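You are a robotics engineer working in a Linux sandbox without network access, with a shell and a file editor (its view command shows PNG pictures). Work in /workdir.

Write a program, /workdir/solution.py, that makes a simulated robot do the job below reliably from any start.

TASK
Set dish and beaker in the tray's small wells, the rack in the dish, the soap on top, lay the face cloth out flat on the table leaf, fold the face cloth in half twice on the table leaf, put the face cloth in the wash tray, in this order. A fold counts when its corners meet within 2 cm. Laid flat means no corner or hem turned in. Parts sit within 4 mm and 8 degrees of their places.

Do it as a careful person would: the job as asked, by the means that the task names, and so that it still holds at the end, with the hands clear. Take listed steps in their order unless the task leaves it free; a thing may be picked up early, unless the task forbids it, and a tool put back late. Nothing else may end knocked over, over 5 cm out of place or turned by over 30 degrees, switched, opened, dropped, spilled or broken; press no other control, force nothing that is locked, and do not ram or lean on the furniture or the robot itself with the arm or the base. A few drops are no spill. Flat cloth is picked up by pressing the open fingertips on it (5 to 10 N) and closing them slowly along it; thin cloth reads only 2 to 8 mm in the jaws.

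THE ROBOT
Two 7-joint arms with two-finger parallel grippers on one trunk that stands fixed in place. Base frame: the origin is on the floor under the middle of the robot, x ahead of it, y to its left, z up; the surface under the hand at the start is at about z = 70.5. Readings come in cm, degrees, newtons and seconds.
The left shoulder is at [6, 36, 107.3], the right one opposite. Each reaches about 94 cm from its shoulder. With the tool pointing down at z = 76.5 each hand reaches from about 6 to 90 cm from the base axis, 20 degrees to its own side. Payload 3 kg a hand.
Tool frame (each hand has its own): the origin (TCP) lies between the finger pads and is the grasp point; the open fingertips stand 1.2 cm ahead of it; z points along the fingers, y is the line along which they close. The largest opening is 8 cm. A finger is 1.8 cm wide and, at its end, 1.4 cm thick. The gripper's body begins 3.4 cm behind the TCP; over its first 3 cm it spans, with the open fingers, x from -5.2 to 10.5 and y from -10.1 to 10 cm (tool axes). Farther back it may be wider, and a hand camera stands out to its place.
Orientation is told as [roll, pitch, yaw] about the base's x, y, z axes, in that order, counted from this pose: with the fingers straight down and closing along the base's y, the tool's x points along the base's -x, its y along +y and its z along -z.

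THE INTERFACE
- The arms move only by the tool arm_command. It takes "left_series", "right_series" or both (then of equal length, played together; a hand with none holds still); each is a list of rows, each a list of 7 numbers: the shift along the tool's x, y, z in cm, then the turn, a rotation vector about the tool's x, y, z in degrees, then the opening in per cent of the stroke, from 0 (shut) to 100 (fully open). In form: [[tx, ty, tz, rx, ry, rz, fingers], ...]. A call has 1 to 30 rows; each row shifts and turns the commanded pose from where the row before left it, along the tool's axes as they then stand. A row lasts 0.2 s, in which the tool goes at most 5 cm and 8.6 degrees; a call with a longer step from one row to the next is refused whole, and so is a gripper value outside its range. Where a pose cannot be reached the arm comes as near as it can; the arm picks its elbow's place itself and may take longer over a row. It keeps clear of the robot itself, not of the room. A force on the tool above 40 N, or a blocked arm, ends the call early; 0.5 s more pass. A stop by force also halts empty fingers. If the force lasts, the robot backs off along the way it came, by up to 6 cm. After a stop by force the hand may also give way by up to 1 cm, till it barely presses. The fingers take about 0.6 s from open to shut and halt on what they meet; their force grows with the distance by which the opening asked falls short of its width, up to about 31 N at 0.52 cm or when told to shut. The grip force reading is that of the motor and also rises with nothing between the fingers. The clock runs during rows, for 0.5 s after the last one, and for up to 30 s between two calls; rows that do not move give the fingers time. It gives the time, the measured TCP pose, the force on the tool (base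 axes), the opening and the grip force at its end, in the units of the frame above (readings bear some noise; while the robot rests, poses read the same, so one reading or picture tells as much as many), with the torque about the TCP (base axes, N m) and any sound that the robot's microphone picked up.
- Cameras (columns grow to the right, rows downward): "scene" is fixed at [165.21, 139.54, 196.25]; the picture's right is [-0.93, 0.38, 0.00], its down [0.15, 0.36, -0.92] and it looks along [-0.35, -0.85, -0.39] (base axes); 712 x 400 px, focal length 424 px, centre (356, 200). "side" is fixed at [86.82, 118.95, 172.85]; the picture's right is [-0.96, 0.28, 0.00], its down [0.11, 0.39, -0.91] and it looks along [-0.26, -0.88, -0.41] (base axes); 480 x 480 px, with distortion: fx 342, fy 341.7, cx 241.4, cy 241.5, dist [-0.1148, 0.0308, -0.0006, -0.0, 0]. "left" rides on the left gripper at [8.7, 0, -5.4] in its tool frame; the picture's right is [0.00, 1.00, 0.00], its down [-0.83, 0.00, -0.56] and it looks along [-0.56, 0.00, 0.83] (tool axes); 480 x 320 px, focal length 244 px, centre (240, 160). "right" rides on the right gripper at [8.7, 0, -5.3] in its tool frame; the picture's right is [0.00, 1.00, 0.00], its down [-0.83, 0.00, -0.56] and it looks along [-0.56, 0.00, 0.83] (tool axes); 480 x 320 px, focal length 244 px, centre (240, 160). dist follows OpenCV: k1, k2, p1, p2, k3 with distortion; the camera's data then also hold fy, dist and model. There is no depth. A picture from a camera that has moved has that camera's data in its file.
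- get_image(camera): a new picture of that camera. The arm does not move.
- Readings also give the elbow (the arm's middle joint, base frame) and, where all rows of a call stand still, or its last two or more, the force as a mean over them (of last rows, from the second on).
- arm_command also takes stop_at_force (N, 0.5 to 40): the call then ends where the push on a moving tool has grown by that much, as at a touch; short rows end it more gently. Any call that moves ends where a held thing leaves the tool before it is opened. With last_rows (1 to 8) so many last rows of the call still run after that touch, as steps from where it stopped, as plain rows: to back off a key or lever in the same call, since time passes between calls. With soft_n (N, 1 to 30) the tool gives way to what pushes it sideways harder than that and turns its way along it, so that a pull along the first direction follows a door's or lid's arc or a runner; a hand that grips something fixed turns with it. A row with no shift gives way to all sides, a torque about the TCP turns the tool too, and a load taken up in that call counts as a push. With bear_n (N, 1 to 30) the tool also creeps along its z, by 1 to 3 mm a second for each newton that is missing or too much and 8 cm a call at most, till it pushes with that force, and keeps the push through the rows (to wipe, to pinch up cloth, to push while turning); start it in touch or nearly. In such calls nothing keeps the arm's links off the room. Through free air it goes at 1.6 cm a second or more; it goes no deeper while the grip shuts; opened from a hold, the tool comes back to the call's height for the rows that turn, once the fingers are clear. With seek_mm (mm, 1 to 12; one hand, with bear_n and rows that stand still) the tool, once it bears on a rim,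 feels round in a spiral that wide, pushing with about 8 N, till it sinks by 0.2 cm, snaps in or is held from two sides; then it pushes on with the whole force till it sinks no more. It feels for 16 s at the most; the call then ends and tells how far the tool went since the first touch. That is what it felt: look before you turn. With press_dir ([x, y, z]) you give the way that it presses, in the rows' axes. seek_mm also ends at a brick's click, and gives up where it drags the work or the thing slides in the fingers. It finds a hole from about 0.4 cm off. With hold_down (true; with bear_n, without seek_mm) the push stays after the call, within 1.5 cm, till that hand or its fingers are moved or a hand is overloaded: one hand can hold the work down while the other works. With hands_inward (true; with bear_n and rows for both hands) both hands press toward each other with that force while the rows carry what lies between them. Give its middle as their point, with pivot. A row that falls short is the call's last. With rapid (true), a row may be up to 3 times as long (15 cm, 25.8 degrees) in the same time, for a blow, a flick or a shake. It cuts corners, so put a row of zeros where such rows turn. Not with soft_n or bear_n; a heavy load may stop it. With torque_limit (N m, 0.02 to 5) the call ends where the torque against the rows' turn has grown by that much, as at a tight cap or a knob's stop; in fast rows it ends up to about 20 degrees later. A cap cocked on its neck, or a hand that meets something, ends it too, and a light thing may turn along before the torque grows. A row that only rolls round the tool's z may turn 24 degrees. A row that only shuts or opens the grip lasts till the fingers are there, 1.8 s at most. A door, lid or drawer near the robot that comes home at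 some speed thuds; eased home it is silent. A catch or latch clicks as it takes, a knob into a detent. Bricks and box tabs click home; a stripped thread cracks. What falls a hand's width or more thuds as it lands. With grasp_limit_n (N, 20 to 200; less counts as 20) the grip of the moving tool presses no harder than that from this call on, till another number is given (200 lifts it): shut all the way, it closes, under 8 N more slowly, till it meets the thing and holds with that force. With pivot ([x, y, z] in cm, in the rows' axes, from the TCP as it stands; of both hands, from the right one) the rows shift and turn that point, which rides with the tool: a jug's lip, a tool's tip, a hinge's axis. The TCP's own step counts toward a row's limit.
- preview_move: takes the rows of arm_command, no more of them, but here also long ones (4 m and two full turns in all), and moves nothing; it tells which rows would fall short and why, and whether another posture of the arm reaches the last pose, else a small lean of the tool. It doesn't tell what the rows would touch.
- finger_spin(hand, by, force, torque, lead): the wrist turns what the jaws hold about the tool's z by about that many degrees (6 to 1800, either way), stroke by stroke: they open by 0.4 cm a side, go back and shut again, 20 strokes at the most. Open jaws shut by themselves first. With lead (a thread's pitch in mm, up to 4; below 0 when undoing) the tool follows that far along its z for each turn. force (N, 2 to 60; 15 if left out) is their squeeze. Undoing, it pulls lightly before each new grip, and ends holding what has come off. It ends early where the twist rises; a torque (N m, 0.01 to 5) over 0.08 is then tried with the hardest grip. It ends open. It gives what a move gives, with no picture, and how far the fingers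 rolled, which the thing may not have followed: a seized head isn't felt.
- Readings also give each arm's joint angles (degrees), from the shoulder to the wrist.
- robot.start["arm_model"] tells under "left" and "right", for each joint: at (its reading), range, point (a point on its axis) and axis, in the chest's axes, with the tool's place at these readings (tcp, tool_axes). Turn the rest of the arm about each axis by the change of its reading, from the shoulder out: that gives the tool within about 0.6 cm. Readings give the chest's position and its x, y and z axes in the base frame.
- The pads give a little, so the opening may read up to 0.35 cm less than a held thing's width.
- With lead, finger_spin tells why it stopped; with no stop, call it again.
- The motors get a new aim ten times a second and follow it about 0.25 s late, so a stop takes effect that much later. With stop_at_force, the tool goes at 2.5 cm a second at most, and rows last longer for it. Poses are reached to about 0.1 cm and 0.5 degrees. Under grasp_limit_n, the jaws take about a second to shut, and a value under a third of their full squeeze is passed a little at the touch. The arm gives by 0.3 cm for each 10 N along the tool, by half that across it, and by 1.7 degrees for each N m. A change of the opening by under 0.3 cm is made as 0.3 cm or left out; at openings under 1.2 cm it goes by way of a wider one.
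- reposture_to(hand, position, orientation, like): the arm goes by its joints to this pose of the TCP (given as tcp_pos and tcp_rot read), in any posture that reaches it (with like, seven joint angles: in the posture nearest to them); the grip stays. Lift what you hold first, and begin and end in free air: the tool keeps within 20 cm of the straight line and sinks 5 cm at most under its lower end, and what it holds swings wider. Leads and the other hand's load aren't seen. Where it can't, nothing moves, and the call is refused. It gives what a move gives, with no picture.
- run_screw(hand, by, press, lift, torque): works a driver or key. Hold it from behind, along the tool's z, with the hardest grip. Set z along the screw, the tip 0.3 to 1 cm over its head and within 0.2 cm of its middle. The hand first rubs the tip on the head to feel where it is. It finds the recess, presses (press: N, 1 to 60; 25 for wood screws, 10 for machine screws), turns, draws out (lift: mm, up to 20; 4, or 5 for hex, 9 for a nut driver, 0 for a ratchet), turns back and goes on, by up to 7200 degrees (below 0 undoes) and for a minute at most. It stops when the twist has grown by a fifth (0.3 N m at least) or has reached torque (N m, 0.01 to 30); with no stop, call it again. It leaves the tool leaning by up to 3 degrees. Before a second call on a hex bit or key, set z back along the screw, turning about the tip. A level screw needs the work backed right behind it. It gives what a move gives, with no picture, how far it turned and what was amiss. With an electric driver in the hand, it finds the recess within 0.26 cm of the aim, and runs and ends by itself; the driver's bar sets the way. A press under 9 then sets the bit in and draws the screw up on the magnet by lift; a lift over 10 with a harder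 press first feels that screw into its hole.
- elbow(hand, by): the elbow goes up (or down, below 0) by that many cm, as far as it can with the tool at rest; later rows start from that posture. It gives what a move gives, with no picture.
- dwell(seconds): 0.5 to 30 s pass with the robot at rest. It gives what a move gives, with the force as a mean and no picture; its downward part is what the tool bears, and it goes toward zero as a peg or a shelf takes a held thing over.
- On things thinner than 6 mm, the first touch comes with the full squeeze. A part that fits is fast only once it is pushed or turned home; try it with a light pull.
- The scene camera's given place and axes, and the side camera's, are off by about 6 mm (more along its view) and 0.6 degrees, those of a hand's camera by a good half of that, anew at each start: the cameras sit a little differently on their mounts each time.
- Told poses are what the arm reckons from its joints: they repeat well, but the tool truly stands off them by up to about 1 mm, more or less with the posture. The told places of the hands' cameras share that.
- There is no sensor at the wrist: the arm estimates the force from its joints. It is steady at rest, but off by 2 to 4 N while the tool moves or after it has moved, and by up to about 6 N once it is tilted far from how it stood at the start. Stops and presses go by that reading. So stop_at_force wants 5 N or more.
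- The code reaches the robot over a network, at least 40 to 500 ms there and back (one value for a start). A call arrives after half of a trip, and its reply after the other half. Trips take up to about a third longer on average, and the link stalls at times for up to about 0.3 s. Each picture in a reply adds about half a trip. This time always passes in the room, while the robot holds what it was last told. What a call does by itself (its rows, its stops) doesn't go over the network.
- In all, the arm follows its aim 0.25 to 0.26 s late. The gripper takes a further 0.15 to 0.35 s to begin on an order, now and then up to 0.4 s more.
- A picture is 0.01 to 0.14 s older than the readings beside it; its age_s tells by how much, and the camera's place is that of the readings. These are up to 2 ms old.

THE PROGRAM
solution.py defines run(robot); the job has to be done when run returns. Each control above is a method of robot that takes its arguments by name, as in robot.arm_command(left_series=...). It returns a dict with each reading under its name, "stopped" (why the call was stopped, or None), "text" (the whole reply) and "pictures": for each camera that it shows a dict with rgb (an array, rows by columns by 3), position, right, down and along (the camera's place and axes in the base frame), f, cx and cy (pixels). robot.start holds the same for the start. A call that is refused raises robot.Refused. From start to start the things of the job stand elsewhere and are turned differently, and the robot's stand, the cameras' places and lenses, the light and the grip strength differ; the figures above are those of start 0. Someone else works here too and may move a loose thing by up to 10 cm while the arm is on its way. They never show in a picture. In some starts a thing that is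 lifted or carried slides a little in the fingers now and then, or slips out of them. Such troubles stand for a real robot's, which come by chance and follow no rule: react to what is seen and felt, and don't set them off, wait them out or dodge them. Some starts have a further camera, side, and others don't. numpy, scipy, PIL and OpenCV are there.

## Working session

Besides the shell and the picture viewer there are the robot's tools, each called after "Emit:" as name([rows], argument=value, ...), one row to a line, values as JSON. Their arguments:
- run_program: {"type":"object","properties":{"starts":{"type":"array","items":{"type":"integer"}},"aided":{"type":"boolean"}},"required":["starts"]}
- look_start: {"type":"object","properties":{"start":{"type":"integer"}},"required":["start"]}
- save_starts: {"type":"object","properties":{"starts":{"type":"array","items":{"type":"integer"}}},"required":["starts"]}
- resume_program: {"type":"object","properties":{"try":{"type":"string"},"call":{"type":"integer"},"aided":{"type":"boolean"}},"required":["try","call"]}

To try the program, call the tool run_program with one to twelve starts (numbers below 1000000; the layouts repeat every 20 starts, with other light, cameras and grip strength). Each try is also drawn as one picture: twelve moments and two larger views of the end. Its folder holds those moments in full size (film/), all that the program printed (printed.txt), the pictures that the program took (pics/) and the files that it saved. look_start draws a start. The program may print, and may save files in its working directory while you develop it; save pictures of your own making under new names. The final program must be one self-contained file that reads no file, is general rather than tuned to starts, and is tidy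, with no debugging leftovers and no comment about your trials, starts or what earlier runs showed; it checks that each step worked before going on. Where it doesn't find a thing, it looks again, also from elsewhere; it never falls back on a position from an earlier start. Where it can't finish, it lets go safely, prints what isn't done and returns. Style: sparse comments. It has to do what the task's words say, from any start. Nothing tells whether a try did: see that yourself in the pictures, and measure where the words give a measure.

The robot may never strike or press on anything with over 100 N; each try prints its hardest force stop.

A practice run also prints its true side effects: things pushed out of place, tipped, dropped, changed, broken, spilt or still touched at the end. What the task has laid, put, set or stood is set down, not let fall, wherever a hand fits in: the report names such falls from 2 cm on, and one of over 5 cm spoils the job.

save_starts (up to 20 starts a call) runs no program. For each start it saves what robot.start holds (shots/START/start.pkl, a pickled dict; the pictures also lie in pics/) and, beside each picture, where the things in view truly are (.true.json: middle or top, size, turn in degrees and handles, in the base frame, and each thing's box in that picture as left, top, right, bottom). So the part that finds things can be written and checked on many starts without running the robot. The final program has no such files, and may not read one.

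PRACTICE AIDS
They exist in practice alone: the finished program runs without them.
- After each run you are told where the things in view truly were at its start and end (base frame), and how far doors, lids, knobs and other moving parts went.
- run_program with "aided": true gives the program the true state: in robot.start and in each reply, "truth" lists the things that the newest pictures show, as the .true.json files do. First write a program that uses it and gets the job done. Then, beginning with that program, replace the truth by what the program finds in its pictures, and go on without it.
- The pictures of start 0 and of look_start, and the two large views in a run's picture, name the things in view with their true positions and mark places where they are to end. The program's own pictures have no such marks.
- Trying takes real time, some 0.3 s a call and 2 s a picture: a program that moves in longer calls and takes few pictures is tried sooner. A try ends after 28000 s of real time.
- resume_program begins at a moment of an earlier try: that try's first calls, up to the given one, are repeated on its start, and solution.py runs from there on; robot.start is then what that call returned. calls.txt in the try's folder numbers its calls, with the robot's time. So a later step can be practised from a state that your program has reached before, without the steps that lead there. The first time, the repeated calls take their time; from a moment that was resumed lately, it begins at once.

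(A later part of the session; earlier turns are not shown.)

```bash
cd /workdir; wc -l src/*.py; cat src/40_cloth.py
```

```text
   112 src/00_head.py
   290 src/10_vision.py
   214 src/20_motion.py
   410 src/30_parts.py
   574 src/40_cloth.py
    22 src/90_run.py
    56 src/base0.py
    29 src/clog.py
    31 src/devwrap.py
    33 src/e1.py
    17 src/e10.py
     1 src/e11.py
    30 src/e12.py
    17 src/e13.py
    31 src/e14.py
    24 src/e15.py
    31 src/e16.py
    24 src/e2.py
    24 src/e3.py
    30 src/e4.py
    21 src/e5.py
    41 src/e6.py
    23 src/e7.py
    18 src/e8.py
    20 src/e9.py
     9 src/ecommon.py
     5 src/r0.py
    35 src/w1.py
     8 src/w2.py
    19 src/w3.py
  2199 total
# ---------------------------------------------------------------- the face cloth: seeing it

CLOTH_SIDE = 29.7
LAYER = 0.4

# A point of the cloth's outline: `along` is its place on the way round, `flaw` grows
# the less it looks like one of the cloth's own corners lying flat.
Corner = namedtuple("Corner", "tip outward angle along flaw")


def line_through(points):
    middle = points.mean(axis=0)
    way = np.linalg.svd(points - middle)[2][0]
    return middle, way * np.sign(way @ (points[-1] - points[0]) or 1)


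def meeting(first, second):
    """Where two lines, each a point and a direction, cross."""
    normal = across(second[1])
    return first[0] + first[1] * ((second[0] - first[0]) @ normal) / (first[1] @ normal or 1e-9)


class Patch:
    """The cloth's outline at height z, as far as the views agree on it."""

    SPACING = 0.25

    def __init__(self, views, low, high, z):
        self.grid = grid = Grid(low, high, 0.15)
        green, seen = grid.merge(views, z, lambda v: v.colour("green"))
        green = cv2.GaussianBlur((green * (seen > 0.5)).astype(np.float32), (0, 0), 1)
        solid = (green > np.where(seen > 1.5, 0.62, 0.5)).astype(np.uint8)
        contours = cv2.findContours(solid, cv2.RETR_EXTERNAL, cv2.CHAIN_APPROX_NONE)[0]
        contour = max(contours, key=cv2.contourArea, default=np.zeros((1, 1, 2), np.int32))
        self.mask = cv2.fillPoly(np.zeros_like(solid), [contour], 1) > 0
        self.area = self.mask.sum() * grid.step ** 2
        self.middle = grid.xy[self.mask].mean(axis=0)
        self.whole = bool((seen[ndimage.binary_dilation(self.mask, iterations=4)] > 0.5).all())
        first, last = (grid.merge([view], z, lambda v: v.colour("green"))[0] for view in (views[0], views[-1]))
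        self.parallax = abs(first - last) * (seen > 1.9)
        light = np.log(grid.merge(views, z, lambda v: v.smooth[..., 1])[0] + 0.02).astype(np.float32)
        self.shading = cv2.GaussianBlur(light, (0, 0), 1.5)
        self.inner = ndimage.binary_erosion(self.mask, iterations=5)
        self.rucked = self.shadow_area(views, z)

        points = ndimage.gaussian_filter1d(grid.low + grid.step * contour[:, 0, ::-1], 1.5, axis=0, mode="wrap")
        if (across(points.T).T * np.roll(points, -1, axis=0)).sum() < 0:
            points = points[::-1]
        closed = np.vstack([points, points[:1]])
        way = np.r_[0, np.cumsum(np.linalg.norm(np.diff(closed, axis=0), axis=1))]
        self.length = way[-1]
        self.along = np.arange(0, self.length + 1e-6, self.SPACING)
        self.points = np.c_[np.interp(self.along, way, closed[:, 0]), np.interp(self.along, way, closed[:, 1])]
        back, ahead = self.points - self.point(self.along - 1.25), self.point(self.along + 1.25) - self.points
        self.bend = np.degrees(np.arctan2((across(back.T).T * ahead).sum(axis=1), (back * ahead).sum(axis=1)))

    def shadow_area(self, views, z):
        """The area, well inside the outline, where the light changes as it does at a ruck or a hem."""
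        steep = False
        for view in views:
            light, seen = self.grid.merge([view], z, lambda v: v.smooth[..., 1])
            slope = ndimage.gaussian_gradient_magnitude(np.log(light + 0.02), 1.5) / self.grid.step
            steep |= (slope > 0.33) & (ndimage.minimum_filter(seen, 11) > 0.99)
        return (steep & ndimage.binary_erosion(self.mask, iterations=13)).sum() * self.grid.step ** 2

    def point(self, along):
        return self.points[np.round(np.asarray(along) / self.SPACING).astype(int) % len(self.points)]

    def features(self, along):
        """The outline near a place, read as two straight sides that meet."""
        spot = self.point(along)
        sides = [self.point(along + sign * np.linspace(0.8, 3.8, 13)) for sign in (-1, 1)]
        lines = [line_through(side) for side in sides]
        angle = (heading(lines[0][1]) - heading(lines[1][1])) % 360
        tip = meeting(*lines) if 35 < angle < 135 else spot
        wavy = max(abs((side - middle) @ across(way)).max() for side, (middle, way) in zip(sides, lines))
        radius = np.linalg.norm(self.grid.xy - spot, axis=2)
        raised = self.parallax[radius < 3.5].sum() * self.grid.step ** 2 / 7
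        shades = self.shading[self.inner & (radius < 4.5)]
        return (tip if dist(tip, spot) < 0.9 else spot, -direction(heading(lines[1][1]) + angle / 2), angle,
                dist(tip, spot), wavy, raised, shades.std() if len(shades) > 20 else 0.3)

    def corner_at(self, along):
        tip, outward, angle, blunt, wavy, raised, uneven = self.features(along)
        flaw = (min(max(abs(angle - 88) - 8, 0) / 15, 2.5) + 2 * min(max(blunt - 0.6, 0), 0.7)
                + 4 * max(wavy - 0.12, 0) + 2 * max(raised - 0.2, 0) + 6 * max(uneven - 0.06, 0))
        return Corner(tip, outward, angle, along, flaw)

    def corners(self):
        bend = ndimage.gaussian_filter1d(self.bend, 1, mode="wrap")
        peaks = (bend == ndimage.maximum_filter1d(bend, 15, mode="wrap")) & (bend > 35)
        return [self.corner_at(along) for along in self.along[peaks]]

    def holds(self):
        """The corners, and points along the rest of the outline, that could be pinched."""
        corners = self.corners()
        others = [self.corner_at(along) for along in np.arange(0, self.length, 2.0)
                  if all(abs(wrap(along - corner.along, self.length)) > 3.5 for corner in corners)]
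        return corners, [point for point in others if point.angle < 200]

    def kinks(self, first, second):
        """The length of the shorter way round between two corners, and its sharpest bend."""
        span = wrap(second.along - first.along, self.length)
        inside = abs(wrap(self.along - first.along - span / 2, self.length)) < abs(span) / 2 - 2.5
        return abs(span), abs(self.bend[inside]).max(initial=0)

    def quad(self):
        """The corners of the four-sided figure that fits the outline, and the worst misfit.

        They run near left, near right, far right, far left.
        """
        box = cv2.boxPoints(cv2.minAreaRect(self.points.astype(np.float32))).astype(float)
        box = np.array(sorted(box, key=lambda p: (heading(p - box.mean(axis=0)) - 90) % 360))
        for _ in range(2):
            lines = []
            for start, end in zip(box, np.roll(box, -1, axis=0)):
                way, length = unit(end - start), dist(start, end)
                place, depth = (self.points - start) @ way, (self.points - start) @ across(way)
                near = (abs(place - length / 2) < length / 2 - 1.2) & (depth < 3)
                lines.append(line_through(self.points[near]) if near.sum() > 5 else (start, way))
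            box = np.array([meeting(lines[k - 1], lines[k]) for k in range(4)])
        rim = np.linspace(box, np.roll(box, -1, axis=0), 40).reshape(-1, 1, 2)
        gaps = np.linalg.norm(rim - self.points, axis=2)
        return box, max(gaps.min(axis=1).max(), gaps.min(axis=0).max())


def side_lengths(quad):
    """Of the near, right, far and left sides."""
    return np.linalg.norm(np.roll(quad, -1, axis=0) - quad, axis=1)


# ---------------------------------------------------------------- the face cloth: handling it

# How far in from the edge a pinch is made, how wide it starts, through how many layers,
# and the least gap that they leave between the jaws.
Pinch = namedtuple("Pinch", "inset opening layers thickness")
CORNER_PINCH = Pinch(2.2, 3.8, 1, 0.26)
TOP_PINCH = Pinch(2.2, 3.3, 1, 0.26)
HEM_PINCH = Pinch(1.7, 3.8, 1, 0.26)
END_PINCH = Pinch(2.6, 4.2, 2, 0.78)
SPINE_PINCH = Pinch(3.9, 6.5, 4, 1.4)
TOUCH = TABLE + TIP + 0.3
# The stages of the work; at each, the outline's near, right, far and left sides, and their play.
# The hem that the cloth was laid by lies a little short, so it belongs far: inside the folds.
FLAT, HALVED, QUARTERED, STOWED = range(4)
OUTLINES = {FLAT: (29.9, 29.2, 28.9, 29.2), HALVED: (30.0, 15.0) * 2,
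            QUARTERED: (15.3, 15.1) * 2, STOWED: (14.3, 15.2) * 2}
PLAY = {FLAT: 0.85, HALVED: 1.6, QUARTERED: 1.6, STOWED: 2.2}
# The gripper's body and its camera reach about 3 cm beyond these points of the tool frame.
BODY_CORE = np.array([(0, y, 0) for y in (-7.2, -3.6, 0, 3.6, 7.2)] + [(7.5, 0, 0)])
TAUT_WIDTH = 25.5
# The hands' way as they lay the cloth: along the sweep from the leaf's middle, and height.
# The level stretch drags the lower hem a little, so that it trails instead of tucking under.
< truncated lines 223-367 >
..., after a close look at it."""
        if not self.hover({hand: grip(hand, corner, pinch) for hand, corner in corners.items()}, pinch):
            return False
        grips = {}
        for hand, corner in corners.items():
            patch = self.close_up(hand, corner.tip)
            if patch.area < 10:
                return False
            nearest = patch.corner_at(patch.along[np.linalg.norm(patch.points - corner.tip, axis=1).argmin()])
            seen = min(patch.corners() + [nearest], key=lambda c: dist(c.tip, corner.tip) + 1.5 * (c is nearest))
            if dist(seen.tip, corner.tip) > 2 or seen.outward @ corner.outward < 0.7:
                return False
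            grips[hand] = grip(hand, seen, pinch)
        return self.pinch(grips, pinch, inward)

    def seize(self, corners, inward, pinch):
        """Take corners; after a miss, once more with a wider pinch."""
        return any(self.take_corners(corners, inward, widened(pinch, extra)) for extra in (0, 0.7))

    def let_go(self, hands, pinch):
        self.released = [self.arms.pose(hand)[0] for hand in hands]
        if any(self.arms.opening[hand] < pinch.opening - 0.8 for hand in hands):
            self.arms.grip({hand: pinch.opening - 0.8 for hand in hands}, rows=1)
        self.arms.shift({hand: 7 * UP for hand in hands}, speed=2)

    def carry(self, paths, pinch, speed=2.2, settle=0):
        """Move the pinched cloth. If that ends early, set down what is still held."""
        arms = self.arms
        if arms.move(paths, speed=speed, settle=settle) and all(arms.gap(hand) > 0.15 for hand in paths):
            return True
        goals = {}
        for hand in paths:
            position, axes = arms.pose(hand)
            if arms.gap(hand) > 0.15:
                spot = self.on_leaf(position[:2]) if position[2] > TABLE + 10 else position
                goals[hand] = [(at(spot, min(position[2], TOUCH + 3)), axes)]
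        if goals:
            arms.move(goals, speed=2.2)
        self.let_go(paths, pinch)
        return False

    def on_leaf(self, spot):
        return np.clip(spot, self.home - (9, 25), self.home + (9, 12))

    # ---- spreading

    def grip_cost(self, hand, corner):
        """Endless where the pinch would be off the leaf or too near the seated parts."""
        position, axes = corner_grip(hand, corner)
        tall = [self.parts.seat_pose(shape).foot for shape in (BEAKER, SOAP)]
        room = min(dist(point, spot) for point in position + BODY_CORE @ axes.T for spot in tall)
        brink = abs(position[0] - self.home[0]) - 15.5
        if brink > 1.8 or room < 8.5:
            return np.inf
        return corner.flaw + 3 * max(strain(hand, position, axes), 0) + max(brink, 0)

    def repeat_cost(self, *corners):
        """Taking hold just where the hands last let go would only repeat that move."""
        return 3.0 * all(any(dist(corner.tip, spot) < 5 for spot in self.released) for corner in corners)

    def on_crease(self, patch, point):
        """Whether a point is on the side where the cloth, if it lies double, was last folded or let go."""
        return patch.area < 560 and self.crease_side * (point.tip[0] - patch.middle[0]) > 3

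    def best_hold(self, patch, bias):
        """The hand and the point of the outline for a one-handed move."""
        corners, others = patch.holds()
        options = [(self.grip_cost(hand, point) + self.repeat_cost(point) + bias(hand, point) + toll, hand, point)
                   for points, toll in ((corners, 0), (others, 8)) for hand, point in product(HANDS, points)]
        cost, hand, point = min(options, key=lambda option: option[0])
        if np.isinf(cost):
            raise Failed("the face cloth lies where it cannot be pinched safely")
        return hand, point

    def best_pair(self, patch):
        """The two points of the outline, by hand, that most likely are the ends of one hem."""
        points = sum(patch.holds(), [])
        holds = [[(point, corner_grip(hand, point), self.grip_cost(hand, point)) for point in points] for hand in HANDS]
        options = []
        for (left, left_grip, left_cost), (right, right_grip, right_cost) in product(*holds):
            room = elbow_room({"left": left_grip, "right": right_grip})
            if room > 1.5:
                span, kink = patch.kinks(left, right)
                cost = min(max(abs(span - CLOTH_SIDE) - 1.5, 0) / 3, 3) + min(max(kink - 20, 0) / 25, 1.5)
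                cost += left_cost + right_cost + max(5.5 - room, 0) / 3 + self.repeat_cost(left, right)
                cost += 0.6 * (sweep_way(left.tip, right.tip, patch.middle) < 0)
                cost += 3.0 * (self.on_crease(patch, left) and self.on_crease(patch, right))
                options.append((cost, {"left": left, "right": right}))
        return min(options, key=lambda option: option[0], default=(np.inf, None))

    def pull(self, patch):
        """Draw the likeliest corner out from the heap."""
        hand, corner = self.best_hold(patch, lambda hand, point: dist(shoulder(hand), point.tip) / 200)
        if not self.seize({hand: corner}, {hand: -corner.outward}, CORNER_PINCH):
            return
        position, axes = self.arms.pose(hand)
        spots = self.home + np.array(list(product(range(-11, 12), range(-22, 14))))
        goal = min(spots, key=lambda spot: dist(spot, position) + 3 * max(strain(hand, at(spot, TOUCH), axes), 0)
                   + 3 * max(dist(position, patch.middle) + 8 - dist(spot, patch.middle), 0))
        path = [position + 3 * UP, at(goal, TOUCH + 3.5), at(goal, TOUCH + 1)]
        if self.carry({hand: [(point, axes) for point in path]}, CORNER_PINCH):
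            self.let_go([hand], CORNER_PINCH)
        self.middle = patch.middle + (goal - position[:2]) / 2

    def shake_out(self, patch):
        """Let the cloth hang from the top layer of a corner, then trail it down along the leaf.

        Folding leaves the loose corners at the near right, so that side comes first.
        """
        hand, corner = self.best_hold(patch, lambda hand, point: 2 * (hand == "left") + 0.12 * point.tip.sum())
        if not self.seize({hand: corner}, {hand: -corner.outward}, TOP_PINCH):
            return
        (position, axes), trailing = self.arms.pose(hand), facing((0, SIDE[hand]))
        lane = [self.home + (-2, -8 + SIDE[hand] * y) for y in range(-18, 21)]
        lane = [spot for spot in lane if strain(hand, at(spot, TABLE + 35), trailing) < 0] or lane[-1:]
        path = [(at(position, TABLE + 22), axes)]
        path += [leant(hand, at(lane[0] + share * (lane[-1] - lane[0]), TABLE + height), trailing)
                 for share, height in ((0, 36), (0.2, 30), (0.6, 17), (1, 2.5))]
        if self.carry({hand: path}, CORNER_PINCH):
            self.let_go([hand], CORNER_PINCH)
        self.middle, self.crease_side = (lane[0] + lane[-1]) / 2, 0

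    def lay(self, patch, corners):
        """Lift the cloth by two points, draw it taut between them and sweep it down on the leaf."""
        arms = self.arms
        inward = {hand: unit(corners[OTHER[hand]].tip - corners[hand].tip) for hand in HANDS}
        # A cloth that has been laid down double is taken by its top layer alone.
        if not self.seize(corners, inward, TOP_PINCH if self.crease_side and patch.area < 600 else CORNER_PINCH):
            return
        left, right = (arms.pose(hand)[0][:2] for hand in HANDS)
        self.crease_side = sweep = sweep_way(left, right, patch.middle)

        def poses(hand, stations):
            early = max(width - 27, 0) / 4
            return [leant(hand, at(self.home + (sweep * (way - early * (way + 20) / 17), 13 - width * (hand == "right")),
                                   TABLE + height), facing((sweep, SIDE[hand]))) for way, height in stations]

        def tension():
            return (arms.force("right")[1] - arms.force("left")[1]) / 2

        width = np.clip(dist(left, right), 19.5, TAUT_WIDTH - 1.5)
        lifted = {hand: (at(arms.pose(hand)[0], TABLE + 20), arms.pose(hand)[1]) for hand in HANDS}
        hanging = {hand: poses(hand, [HANGING])[0] for hand in HANDS}
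        if not self.carry(swing(lifted, hanging), CORNER_PINCH, speed=3, settle=3):
            return
        slack = min(tension(), 1.5)
        while tension() - slack < 2.2 and width < 37:
            width += 1.0 if width < 27 else 2.0
            if not self.carry({hand: poses(hand, [HANGING]) for hand in HANDS}, CORNER_PINCH, speed=1, settle=2):
                return
        if self.carry({hand: poses(hand, SWEEP) for hand in HANDS}, CORNER_PINCH):
            self.let_go(HANDS, CORNER_PINCH)
        self.middle = self.home

    def spread(self):
        """Lay the cloth flat, and return its outline."""
        pulls = idle = widest = 0
        for _ in range(30):
            patch = self.overview()
            if self.stage(patch) == FLAT:
                return patch
            idle, widest = 0 if patch.area > widest + 25 else idle + 1, max(widest, patch.area)
            cost, corners = self.best_pair(patch)
            packed = patch.area < 300 and patch.quad()[1] < 1.6
            if packed or idle > 6 or (pulls > 1 and np.isinf(cost)):
                self.shake_out(patch)
                pulls = idle = widest = 0
            elif cost < (np.inf if pulls > 1 or (pulls and idle) or patch.area > 600 else 1.5 + 1.5 * pulls):
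                self.lay(patch, corners)
                pulls = 0
            else:
                self.pull(patch)
                pulls += 1
        raise Failed("the face cloth could not be laid flat")

    # ---- folding

    def fold_once(self, patch, extra):
        """Bring the far corners over to the near ones."""
        quad = patch.quad()[0]
        way = (quad[0] + quad[1] - quad[2] - quad[3]) / 2
        ahead, left = -unit(way), unit(quad[0] + quad[3] - quad[1] - quad[2])
        far = {hand: Corner(tip, unit(ahead + SIDE[hand] * left), 90, 0, 0) for hand, tip in zip(HANDS, quad[:1:-1])}

        def hem_grip(hand, corner, pinch):
            return at(corner.tip - pinch.inset * ahead - 1.6 * SIDE[hand] * left, TOUCH), facing(SIDE[hand] * left)

        if not self.take_corners(far, {hand: -ahead for hand in HANDS}, widened(HEM_PINCH, extra), hem_grip):
            return
        # The top layer is set a little to the right: on the inside of the second fold, it gains that back.
        way += (7.2 + 2 * extra) * ahead - 0.55 * left
        paths = {}
        for hand in HANDS:
            position, axes = self.arms.pose(hand)
            paths[hand] = [(point, axes) for point in arch(position, at(position[:2] + way, TOUCH + 2.6), 10.5)]
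        if self.carry(paths, HEM_PINCH):
            self.let_go(HANDS, HEM_PINCH)
        self.middle = quad.mean(axis=0) - 6 * ahead

    def take_side(self, hand, quad, pinch):
        """Pinch the middle of the left side, after a close look at it."""
        spot, outward = (quad[0] + quad[3]) / 2, across(unit(quad[3] + quad[2] - quad[0] - quad[1]))
        axes = facing(across(outward))
        if not self.hover({hand: (at(spot - pinch.inset * outward, TOUCH + 2), axes)}, pinch):
            return False
        offsets = self.close_up(hand, spot, pinch.layers).points - spot
        beyond = (offsets @ outward)[(abs(offsets @ across(outward)) < 2.5) & (abs(offsets @ outward) < 3)]
        if len(beyond) < 8 or abs(np.median(beyond)) > 1.5:
            return False
        position = at(spot + (np.median(beyond) - pinch.inset) * outward, TOUCH)
        return self.pinch({hand: (position, axes)}, pinch, {hand: -outward})

    def fold_again(self, patch, extra):
        """Bring the left end over to the right one."""
        quad = patch.quad()[0]
        if not self.take_side("right", quad, widened(END_PINCH, extra)):
            return
        position, axes = self.arms.pose("right")
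        way = (quad[1] + quad[2] - quad[0] - quad[3]) / 2
        left = -unit(way)
        end = at(position[:2] + way + (8.65 + 1.5 * extra) * left + 0.4 * across(left), TOUCH + 4.4)
        # The hand rolls over with the flap, which would else stay curled back behind the fingers.
        path = [(point, turn(at(across(left), 0), -45 * min((k + 1) / 8, 1)) @ axes)
                for k, point in enumerate(arch(position, end, 9))]
        if self.carry({"right": path}, END_PINCH):
            self.let_go(["right"], END_PINCH)
        self.middle = quad.mean(axis=0) - 6 * left

    def brush(self, patch):
        """Where the top flap has stayed curled back, stroke it over; returns the new outline."""
        for opening in (STROKE, 0.6):
            quad = patch.quad()[0]
            if self.stage(patch) is not None or abs(side_lengths(quad) - OUTLINES[QUARTERED]).max() > 3:
                break
            end, left = (quad[1] + quad[2]) / 2, unit(quad[0] + quad[3] - quad[1] - quad[2])
            axes = facing(-left)
            path = [(at(end + back * left, TABLE + TIP + height), axes)
                    for back, height in ((11, 4.5), (10, 2.5), (7, 2.5), (4, 4.5), (1, 7))]
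            self.arms.opening["right"] = opening
            if self.arms.go("right", path[0]):
                self.arms.move({"right": path[1:]}, speed=2.5)
            patch = self.overview(4)
        return patch

    def stow(self, patch, extra):
        """Take the folded cloth by its spine and slide it over the rim into the large well."""
        self.parts.follow_tray()
        if not self.take_side("left", patch.quad()[0], widened(SPINE_PINCH, extra)):
            return
        position, axes = self.arms.pose("left")
        path = [(at(position[:2] + (0, y), TABLE + height), axes) for y, height in ((2.5, 5.5), (7, 7))]
        path += [(at(self.well + (0, y), TABLE + height), tool_axes(self.parts.tray.yaw))
                 for y, height in ((-14, 7), (-2, 7), (2.5, 6), (3.7, 3.8))]
        if self.carry({"left": path}, SPINE_PINCH, speed=2):
            self.let_go(["left"], SPINE_PINCH)
        self.middle = self.arms.pose("left")[0][:2] - (0, 3.7)

    def put_away(self):
        """Spread, fold and stow the cloth; where a step goes wrong, begin again."""
        self.middle = self.home + (-6, 4)
        for _ in range(4):
            patch, self.reached, misses = self.spread(), FLAT, 0
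            while misses < 4:
                (self.fold_once, self.fold_again, self.stow)[self.reached](patch, 0.3 * misses)
                patch = self.overview(2 if self.reached == FLAT else 4)
                if self.reached == HALVED:
                    patch = self.brush(patch)
                stage = self.stage(patch)
                if stage not in (self.reached, self.reached + 1):
                    break
                self.reached, misses = stage, misses + 1 if stage == self.reached else 0
                if stage == STOWED:
                    return
            self.reached = -1
        raise Failed("the face cloth could not be folded and stowed")
```

```bash
cd /workdir; sed -n 140,300p src/40_cloth.py
```

```text
END_PINCH = Pinch(2.6, 4.2, 2, 0.78)
SPINE_PINCH = Pinch(3.9, 6.5, 4, 1.4)
TOUCH = TABLE + TIP + 0.3
# The stages of the work; at each, the outline's near, right, far and left sides, and their play.
# The hem that the cloth was laid by lies a little short, so it belongs far: inside the folds.
FLAT, HALVED, QUARTERED, STOWED = range(4)
OUTLINES = {FLAT: (29.9, 29.2, 28.9, 29.2), HALVED: (30.0, 15.0) * 2,
            QUARTERED: (15.3, 15.1) * 2, STOWED: (14.3, 15.2) * 2}
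PLAY = {FLAT: 0.85, HALVED: 1.6, QUARTERED: 1.6, STOWED: 2.2}
# The gripper's body and its camera reach about 3 cm beyond these points of the tool frame.
BODY_CORE = np.array([(0, y, 0) for y in (-7.2, -3.6, 0, 3.6, 7.2)] + [(7.5, 0, 0)])
TAUT_WIDTH = 25.5
# The hands' way as they lay the cloth: along the sweep from the leaf's middle, and height.
# The level stretch drags the lower hem a little, so that it trails instead of tucking under.
HANGING = (-20.0, 32.0)
SWEEP = ((-18.5, 26.0), (-10.5, 25.2), (-2.3, 19.5), (6.3, 10.3), (10.7, 5.0), (13.4, 2.3))


def widened(pinch, extra):
    return pinch._replace(inset=pinch.inset + extra / 2, opening=pinch.opening + extra)


def facing(outward):
    """Tool axes that close across this direction, with the camera on its side."""
    return tool_axes(heading(outward) + 180)


def corner_grip(hand, corner, pinch=CORNER_PINCH):
    """The tool pose that pinches up a ridge along a corner's diagonal."""
    axes = facing(corner.outward)
    return leant(hand, at(corner.tip - pinch.inset * corner.outward, TOUCH), axes, axes[:, 1])


def elbow_room(poses):
    """The room to spare, seen from above, between one hand and the other hand or its arm."""
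    arm = min(np.linalg.norm(np.linspace(shoulder(hand), poses[hand][0], 30)[:, :2]
                             - poses[OTHER[hand]][0][:2], axis=1).min() for hand in HANDS)
    left, right = ((position + BODY_CORE @ axes.T)[:, :2] for position, axes in poses.values())
    return min(arm - 15.5, np.linalg.norm(left[:, None] - right, axis=2).min() - 9)


def swing(starts, ends):
    """Paths for both hands from one pair of poses to another, bent apart where they would meet."""
    paths = {hand: [] for hand in HANDS}
    for share in np.linspace(0, 1, 9):
        poses = {hand: blend(hand, starts[hand], ends[hand], share) for hand in HANDS}
        apart = unit(poses["left"][0] - poses["right"][0]) * max(-elbow_room(poses), 0) / 2
        for hand, (position, axes) in poses.items():
            paths[hand].append((position + SIDE[hand] * apart, axes))
    return paths


def sweep_way(left, right, middle):
    """1 if cloth held at these two points is laid away from the robot with its face up, else -1."""
    return 1 if across(left - right) @ (middle - right) > 0 else -1


def arch(start, end, height):
    """Points of a half wave from one point over to another."""
    angles = np.linspace(0, np.pi, 11)[1:]
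    shares = (1 - np.cos(angles)) / 4 + angles / (2 * np.pi)
    return start + np.outer(shares, end - start) + np.outer(height * np.sin(angles), UP)


class Cloth:
    """Spreads, folds and stows the face cloth."""

    def __init__(self, arms, parts):
        self.arms, self.parts = arms, parts
        self.middle = None
        self.reached = -1
        self.released = []
        self.crease_side = 0

    @property
    def home(self):
        """The middle of the place on the leaf where the cloth is spread."""
        return np.array([self.parts.leaf_x, self.parts.tray.foot[1] - 35])

    @property
    def well(self):
        return self.parts.tray.point([*LARGE_WELL, 0])[:2]

    # ---- looking

    def views_of(self, spot, distance):
        """Pictures of a spot from both sides."""
        arms, target = self.arms, at(spot + (0.5, 0), TABLE)
        arms.opening.update(left=STROKE, right=STROKE)
        poses = {hand: vantage(hand, target, distance, 0, NADIR_PITCH, -SIDE[hand] * 26) for hand in HANDS}
        arms.reach(poses)
        return [arms.look(hand) for hand in HANDS]

    def overview(self, layers=1):
        """Find the whole cloth, first where it was last seen."""
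        for spot in (self.middle, self.home, self.home - (0, 30), self.home + (0, 20)):
            for _ in range(2):
                patch = Patch(self.views_of(spot, 42), spot - 40, spot + 40, TABLE + 0.3 + (layers - 1) * LAYER / 2)
                if patch.area < 60:
                    break
                if patch.whole and dist(patch.middle, spot) < 12:
                    self.middle = patch.middle
                    return patch
                spot = patch.middle
        raise Failed("the face cloth was not found")

    def close_up(self, hand, spot, layers=1):
        return Patch([self.arms.look(hand)], spot - 12, spot + 12, TABLE + 0.3 + (layers - 1) * LAYER / 2)

    def stage(self, patch):
        """How far the work on the cloth has come; None if it lies in no neat shape."""
        quad, misfit = patch.quad()
        fits = [stage for stage, sides in OUTLINES.items() if abs(side_lengths(quad) - sides).max() < PLAY[stage]]
        if abs(quad - self.well).max() < 10:
            return STOWED if STOWED in fits and misfit < 2 and patch.rucked < 8 else None
        on_leaf = abs(quad[:, 0] - self.home[0]).max() < 18.5 and quad[:, 1].max() < self.home[1] + 17
        for stage in (FLAT, HALVED, QUARTERED) if on_leaf else (QUARTERED,):
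            area = OUTLINES[stage][0] * OUTLINES[stage][1]
            if stage in fits and misfit < 1.3 and patch.rucked < 2.5 and abs(patch.area - area) < 6 + 0.033 * area:
                return stage
        return None

    # ---- gripping

    def hover(self, grips, pinch):
        self.arms.opening.update({hand: pinch.opening for hand in grips})
        goals = {hand: parked(hand) for hand in HANDS}
        goals.update({hand: (position + 8 * UP, axes) for hand, (position, axes) in grips.items()})
        return self.arms.reach(goals)

    def pinch(self, grips, pinch, inward):
        """Press the open fingertips on the cloth and close them along it; whether all hands hold it.

        The hands give way inward as they close, so that the rest of the cloth stays where it is.
        """
        arms, rise = self.arms, (pinch.layers - 1) * LAYER + 0.6
        arms.move({hand: [(position + (rise + 2.5) * UP, axes)] for hand, (position, axes) in grips.items()}, speed=2)
        arms.move({hand: [(position + rise * UP, axes)] for hand, (position, axes) in grips.items()},
                  speed=0.5, ease=0, stop_at_force=12)
        for _ in range(4):
            arms.grip({hand: pinch.opening for hand in grips}, rows=5, bear_n=7)
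            on_cloth = all(arms.pose(hand)[0][2] > TABLE + TIP + 0.09 for hand in grips)
            if not on_cloth or all(arms.force(hand)[2] > 3.5 for hand in grips):
                break
        if on_cloth:
            stroke = (pinch.opening - 0.5 * pinch.layers) / 2
            drift = {hand: at(inward[hand], 0) * abs(axes[:2, 1] @ inward[hand]) * stroke
                     for hand, (_, axes) in grips.items()}
            arms.grip({hand: 1.0 + 0.4 * pinch.layers for hand in grips}, rows=6, drift=drift, bear_n=7)
            for _ in range(3):
                if arms.grip({hand: 0 for hand in grips}, rows=3, bear_n=7):
                    break
            if all(arms.gap(hand) > pinch.thickness for hand in grips):
                return True
        self.let_go(grips, pinch)
        return False

    def take_corners(self, corners, inward, pinch, grip=corner_grip):
        """Pinch a corner with each of the hands named, after a close look at it."""
        if not self.hover({hand: grip(hand, corner, pinch) for hand, corner in corners.items()}, pinch):
            return False
```

```bash
cd /workdir; cat src/00_head.py src/20_motion.py src/90_run.py
```

```text
"""Set up the wash tray: seat the small parts, then spread, fold and stow the face cloth.

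Lengths are in cm and angles in degrees, in the robot's base frame.
"""
from collections import namedtuple
from contextlib import suppress
from copy import copy
from itertools import product

import cv2
import numpy as np
from scipy import ndimage
from scipy.optimize import least_squares
from scipy.spatial.transform import Rotation

TABLE = 70.5
HANDS = ("left", "right")
SIDE = {"left": 1.0, "right": -1.0}
OTHER = {"left": "right", "right": "left"}
UP = np.array([0.0, 0.0, 1.0])

STROKE = 8.0
TIP = 1.25
CAMERA_AT = np.array([8.7, 0.0, -5.35])
CAMERA_ALONG = np.array([-0.562, 0.0, 0.827])
CAMERA_DOWN = np.array([-0.827, 0.0, -0.562])
NADIR_PITCH = 34.0

Shape = namedtuple("Shape", "name colour length width height corner bevel glossy")
TRAY = Shape("tray", "tan", 29.0, 21.0, 2.0, 1.1, 0.1, False)
DISH = Shape("dish", "blue", 9.0, 5.8, 2.4, 0.5, 0.1, True)
BEAKER = Shape("beaker", "blue", 5.4, 5.4, 8.0, 2.7, 0.05, True)
RACK = Shape("rack", "brown", 7.8, 4.6, 1.6, 0.15, 0.08, False)
SOAP = Shape("soap", "yellow", 6.8, 4.2, 2.2, 0.5, 0.4, False)
OBLONG_WELL = Shape("oblong well", "hole", 9.2, 6.0, 1.4, 0.1, 0.0, True)
ROUND_WELL = Shape("round well", "hole", 5.6, 5.6, 1.4, 2.8, 0.0, True)

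# Hue (angle of log B/G against log R/G), its tolerance, and the least saturation.
COLOURS = {
    "blue": (143, 32, 0.22),
    "green": (-147, 30, 0.2),
    "yellow": (-74, 11, 0.2),
    "tan": (-61, 13, 0.28),
    "brown": (-37, 17, 0.24),
}


class Failed(Exception):
    """A step that could not be completed."""


def unit(v):
    v = np.asarray(v, float)
    return v / max(np.linalg.norm(v), 1e-9)


def dist(a, b):
    return float(np.linalg.norm(np.asarray(a)[:2] - np.asarray(b)[:2]))


def heading(v):
    return float(np.degrees(np.arctan2(v[1], v[0])))


def direction(angle):
    return np.array([np.cos(np.radians(angle)), np.sin(np.radians(angle))])


def across(v):
    return np.array([-v[1], v[0]])


def wrap(angle, period=360.0):
    return (angle + period / 2) % period - period / 2


def at(xy, z):
    return np.array([xy[0], xy[1], z], float)


def turn(axis, angle):
    return Rotation.from_rotvec(unit(axis) * np.radians(angle)).as_matrix()


def tool_axes(yaw=0.0, pitch=0.0, roll=0.0):
    angles = Rotation.from_euler("xyz", [roll, pitch, yaw], degrees=True)
    return angles.as_matrix() @ np.diag([-1.0, 1.0, -1.0])


class Pose:
    """Where a rigid thing is: the middle of its underside, and its axes."""

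    def __init__(self, foot, axes):
        self.foot = np.array(foot, float)
        self.axes = turn(UP, axes) if np.isscalar(axes) else axes

    @property
    def yaw(self):
        return heading(self.axes[:, 0])

    @property
    def tilt(self):
        return float(np.degrees(np.arccos(np.clip(self.axes[2, 2], -1, 1))))

    def point(self, local):
        return self.foot + np.asarray(local, float) @ self.axes.T

    def nudged(self, delta):
        spin = Rotation.from_rotvec(np.radians(delta[3:])).as_matrix()
        return Pose(self.point(delta[:3]), self.axes @ spin)


# ---------------------------------------------------------------- arms

SHORTEST, LONGEST = 23.3, 69.0


def shoulder(hand):
    return np.array([6.0, 36.0 * SIDE[hand], 107.3])


def twist(hand, position, axes):
    """The tool's yaw, unwrapped to the side on which the wrist joint can get there."""
    middle = heading(position - shoulder(hand)) - 45 * SIDE[hand]
    return middle + wrap(heading(axes[:, 1]) - 90 - middle)


def stretch(hand, position, axes):
    """The distance from the shoulder to the wrist."""
    z = axes[:, 2]
    back = shoulder(hand) - position + 20.7 * z
    return np.linalg.norm(back - 8.8 * unit(back - (back @ z) * z))


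def strain(hand, position, axes):
    """Below 0 where the arm reaches the pose with room to spare; grows with the shortfall."""
    roll = twist(hand, position, axes) - heading(position - shoulder(hand)) + 45 * SIDE[hand]
    return max(stretch(hand, position, axes) - LONGEST, (abs(roll) - 148) / 3)


def leant(hand, position, axes, hinge=None, longest=LONGEST):
    """The pose, leant as little as keeps the arm from being cramped or overstretched."""
    outward = at(across(position[:2] - shoulder(hand)[:2]), 0)
    hinge = outward if hinge is None else hinge * np.sign(hinge @ outward)
    cramped = stretch(hand, position, axes) < SHORTEST
    for lean in range(26):
        leaning = turn(hinge, lean if cramped else -lean) @ axes
        if SHORTEST <= stretch(hand, position, leaning) <= longest:
            break
    return position, leaning


def blend(hand, start, end, share):
    """A pose part of the way between two, turning the way round that the wrist allows."""
    yaws = [twist(hand, *pose) for pose in (start, end)]
    first, last = (turn(UP, -yaw) @ pose[1] for yaw, pose in zip(yaws, (start, end)))
    swing = Rotation.from_matrix(last @ first.T).as_rotvec()
    lean = Rotation.from_rotvec(share * swing).as_matrix()
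    axes = turn(UP, yaws[0] + share * (yaws[1] - yaws[0])) @ lean @ first
    return start[0] + share * (end[0] - start[0]), axes


def angle_between(first, second):
    return float(np.degrees(Rotation.from_matrix(first.T @ second).magnitude()))


def vantage(hand, target, distance, yaw, pitch, roll=0.0):
    """The tool pose that shows a point from as steeply above as the arm's reach allows."""
    poses = []
    for lean in np.arange(pitch, -30, -7):
        axes = tool_axes(yaw, lean, roll)
        camera = target - distance * (axes @ (CAMERA_ALONG - 0.12 * CAMERA_DOWN))
        poses.append((camera - axes @ CAMERA_AT, axes))
    return min(poses, key=lambda pose: max(strain(hand, *pose), 0))


def parked(hand):
    return np.array([40.0, 52.0 * SIDE[hand], 100.0]), tool_axes()


class Arms:
    """Moves, grips and pictures in base coordinates."""

    def __init__(self, robot):
        self.robot = robot
        self.state = dict(robot.start)
        self.opening = {hand: self.gap(hand) for hand in HANDS}
        self.cameras = {hand: Camera() for hand in HANDS}
        self.easy = {hand: list(self.state[hand + "_joint angles"]) for hand in HANDS}

    def pose(self, hand):
        roll, pitch, yaw = self.state[hand + "_tcp_rot"]
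        return np.array(self.state[hand + "_tcp_pos"], float), tool_axes(yaw, pitch, roll)

    def gap(self, hand):
        return self.state[hand + "_finger_gap"]

    def force(self, hand):
        return np.array(self.state[hand + "_force"], float)

    def look(self, hand):
        picture = self.robot.get_image(camera=hand)["pictures"][hand]
        return View(picture, self.cameras[hand], self.gap(hand))

    def send(self, rows, **options):
        """Play rows; False if something ended them early."""
        for first in range(0, len(next(iter(rows.values()))), 30):
            series = {hand + "_series": r[first:first + 30] for hand, r in rows.items()}
            try:
                self.state.update(self.robot.arm_command(**series, **options))
            except self.robot.Refused as refusal:
                raise Failed(f"a move was refused: {refusal}")
            if self.state["stopped"]:
                return False
        return True

    def percent(self, hand):
        return float(np.clip(100 * self.opening[hand] / STROKE, 0, 100))

    def move(self, paths, speed=4.5, ease=1.0, settle=0, **options):
        """Take hands along equally long lists of poses, at `speed` cm a row.

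        Returns whether they all arrived.
        """
        paths = {hand: [self.pose(hand)] + list(path) for hand, path in paths.items()}
        for hand, path in paths.items():
            paths[hand] = path[:1] + [leant(hand, *blend(hand, a, b, share), longest=np.inf)
                                      for a, b in zip(path, path[1:]) for share in np.arange(1, 11) / 10]
        legs = 1e-4
        for hand, path in paths.items():
            legs = np.maximum(legs, [
                max(np.linalg.norm(b[0] - a[0]) / speed,
                    angle_between(a[1], blend(hand, a, b, 0.1)[1]) / 0.75)
                for a, b in zip(path, path[1:])])
        knots = np.r_[0, np.cumsum(legs)]
        count = int(np.ceil(knots[-1] + ease))
        pace = np.minimum(1, np.minimum(np.arange(1, count + 1), np.arange(count, 0, -1)) / (ease + 1))
        while knots[-1] > pace.sum():
            pace = np.insert(pace, len(pace) // 2, min(1, pace.max() + 1 / (ease + 1)))
        places = np.interp(np.cumsum(pace) / pace.sum() * knots[-1], knots, np.arange(len(knots)))
        rows = {}
        for hand, path in paths.items():
            rows[hand], (position, axes) = [], path[0]
            for place in np.r_[places, [places[-1]] * settle]:
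                leg = min(int(place), len(path) - 2)
                goal, goal_axes = blend(hand, path[leg], path[leg + 1], place - leg)
                spin = Rotation.from_matrix(axes.T @ goal_axes).as_rotvec(degrees=True)
                rows[hand].append([*map(float, (goal - position) @ axes), *map(float, spin),
                                   self.percent(hand)])
                position, axes = goal, goal_axes
        return self.send(rows, **options) and all(
            np.linalg.norm(self.pose(hand)[0] - path[-1][0]) < 1.2
            and angle_between(self.pose(hand)[1], path[-1][1]) < 4 for hand, path in paths.items())

    def grip(self, openings, rows=3, drift=None, **options):
        """Bring the fingers to these openings (cm) evenly over so many rows, while the hands drift."""
        series = {hand: [] for hand in openings}
        for hand, opening in openings.items():
            step = (drift[hand] @ self.pose(hand)[1] / rows).tolist() if drift else [0.0] * 3
            start = self.gap(hand) if abs(self.gap(hand) - opening) > 0.25 else opening
            for self.opening[hand] in np.linspace(start, opening, rows + 1)[1:]:
                series[hand].append(step + [0.0] * 3 + [self.percent(hand)])
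        return self.send(series, **options)

    def shift(self, shifts, **options):
        return self.move({hand: [(self.pose(hand)[0] + by, self.pose(hand)[1])]
                          for hand, by in shifts.items()}, **options)

    def travel(self, goals, height=TABLE + 13, **options):
        """Go to poses with empty hands, keeping above `height` on the way."""
        paths = {}
        for hand, (goal, goal_axes) in goals.items():
            position, axes = self.pose(hand)
            paths[hand] = [(at(position, max(position[2], height)), axes),
                           (at(goal, max(goal[2], height)), goal_axes), (goal, goal_axes)]
        return self.move(paths, **options)

    def reach(self, goals):
        """Travel; where the arms get in a tangle, unwind them and try once more."""
        if self.travel(goals):
            return True
        for hand in sorted(HANDS, key=lambda hand: -SIDE[hand] * self.pose(hand)[0][1]):
            position, axes = self.pose(hand)
            self.move({hand: [(at((max(position[0], 42), position[1]), max(position[2], TABLE + 28)), axes)]})
            if self.pose(hand)[0][2] > TABLE + 22:
                with suppress(self.robot.Refused):
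                    self.state.update(self.robot.reposture_to(
                        hand=hand, position=parked(hand)[0].tolist(), orientation=[0, 0, 0], like=self.easy[hand]))
        return self.travel(goals)

    def go(self, hand, goal):
        """Send one empty hand to a pose while the other one makes room."""
        goals = {hand: goal}
        if dist(self.pose(OTHER[hand])[0], parked(OTHER[hand])[0]) > 2:
            goals[OTHER[hand]] = parked(OTHER[hand])
        return self.reach(goals)

    def inspect(self, hand, target, distance, yaw=0.0, pitch=NADIR_PITCH):
        self.opening[hand] = STROKE
        self.go(hand, vantage(hand, target, distance, yaw, pitch))
        return self.look(hand)

    def lower(self, hand, z, speed=0.3):
        """Go straight down to a height or to a touch; returns how far it fell short.

        The force reading is noisy, so a touch counts only if it is felt twice.
        """
        position, axes = self.pose(hand)
        short = np.inf
        for limit in (6, 7, 8, 9):
            self.move({hand: [(at(position, z), axes)]}, speed=speed, ease=0, stop_at_force=limit)
            before, short = short, self.pose(hand)[0][2] - z
            if short < 0.2 or before - short < 0.25:
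                break
        return short

    def withdraw(self):
        """Set down whatever is still held, and take the hands out of the way."""
        holding = {hand: self.pose(hand) for hand in HANDS if self.opening[hand] == 0}
        if holding:
            self.move({hand: [(at(position, TABLE + TIP + 1), axes)] for hand, (position, axes) in holding.items()},
                      speed=0.5, ease=0, stop_at_force=8)
            self.grip({hand: min(self.gap(hand) + 2, STROKE) for hand in holding})
        self.reach({hand: parked(hand) for hand in HANDS})


# ---------------------------------------------------------------- the job

CLOTH_STEPS = ("lay the face cloth flat", "fold it once", "fold it again", "put it in the tray")


def run(robot):
    arms = Arms(robot)
    parts = Parts(arms)
    cloth = Cloth(arms, parts)
    try:
        parts.survey()
        parts.seat_all()
        cloth.put_away()
        for shape in (BEAKER, SOAP):
            parts.confirm(shape)
    except Failed as failure:
        undone = [f"seat the {shape.name}" for shape in SEATS if shape not in parts.seated]
        undone += CLOTH_STEPS[cloth.reached + 1:]
        print(f"Stopped: {failure}. Not done: {', '.join(undone) or 'the last look at the tray'}.")
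    finally:
        with suppress(Failed):
            arms.withdraw()
```

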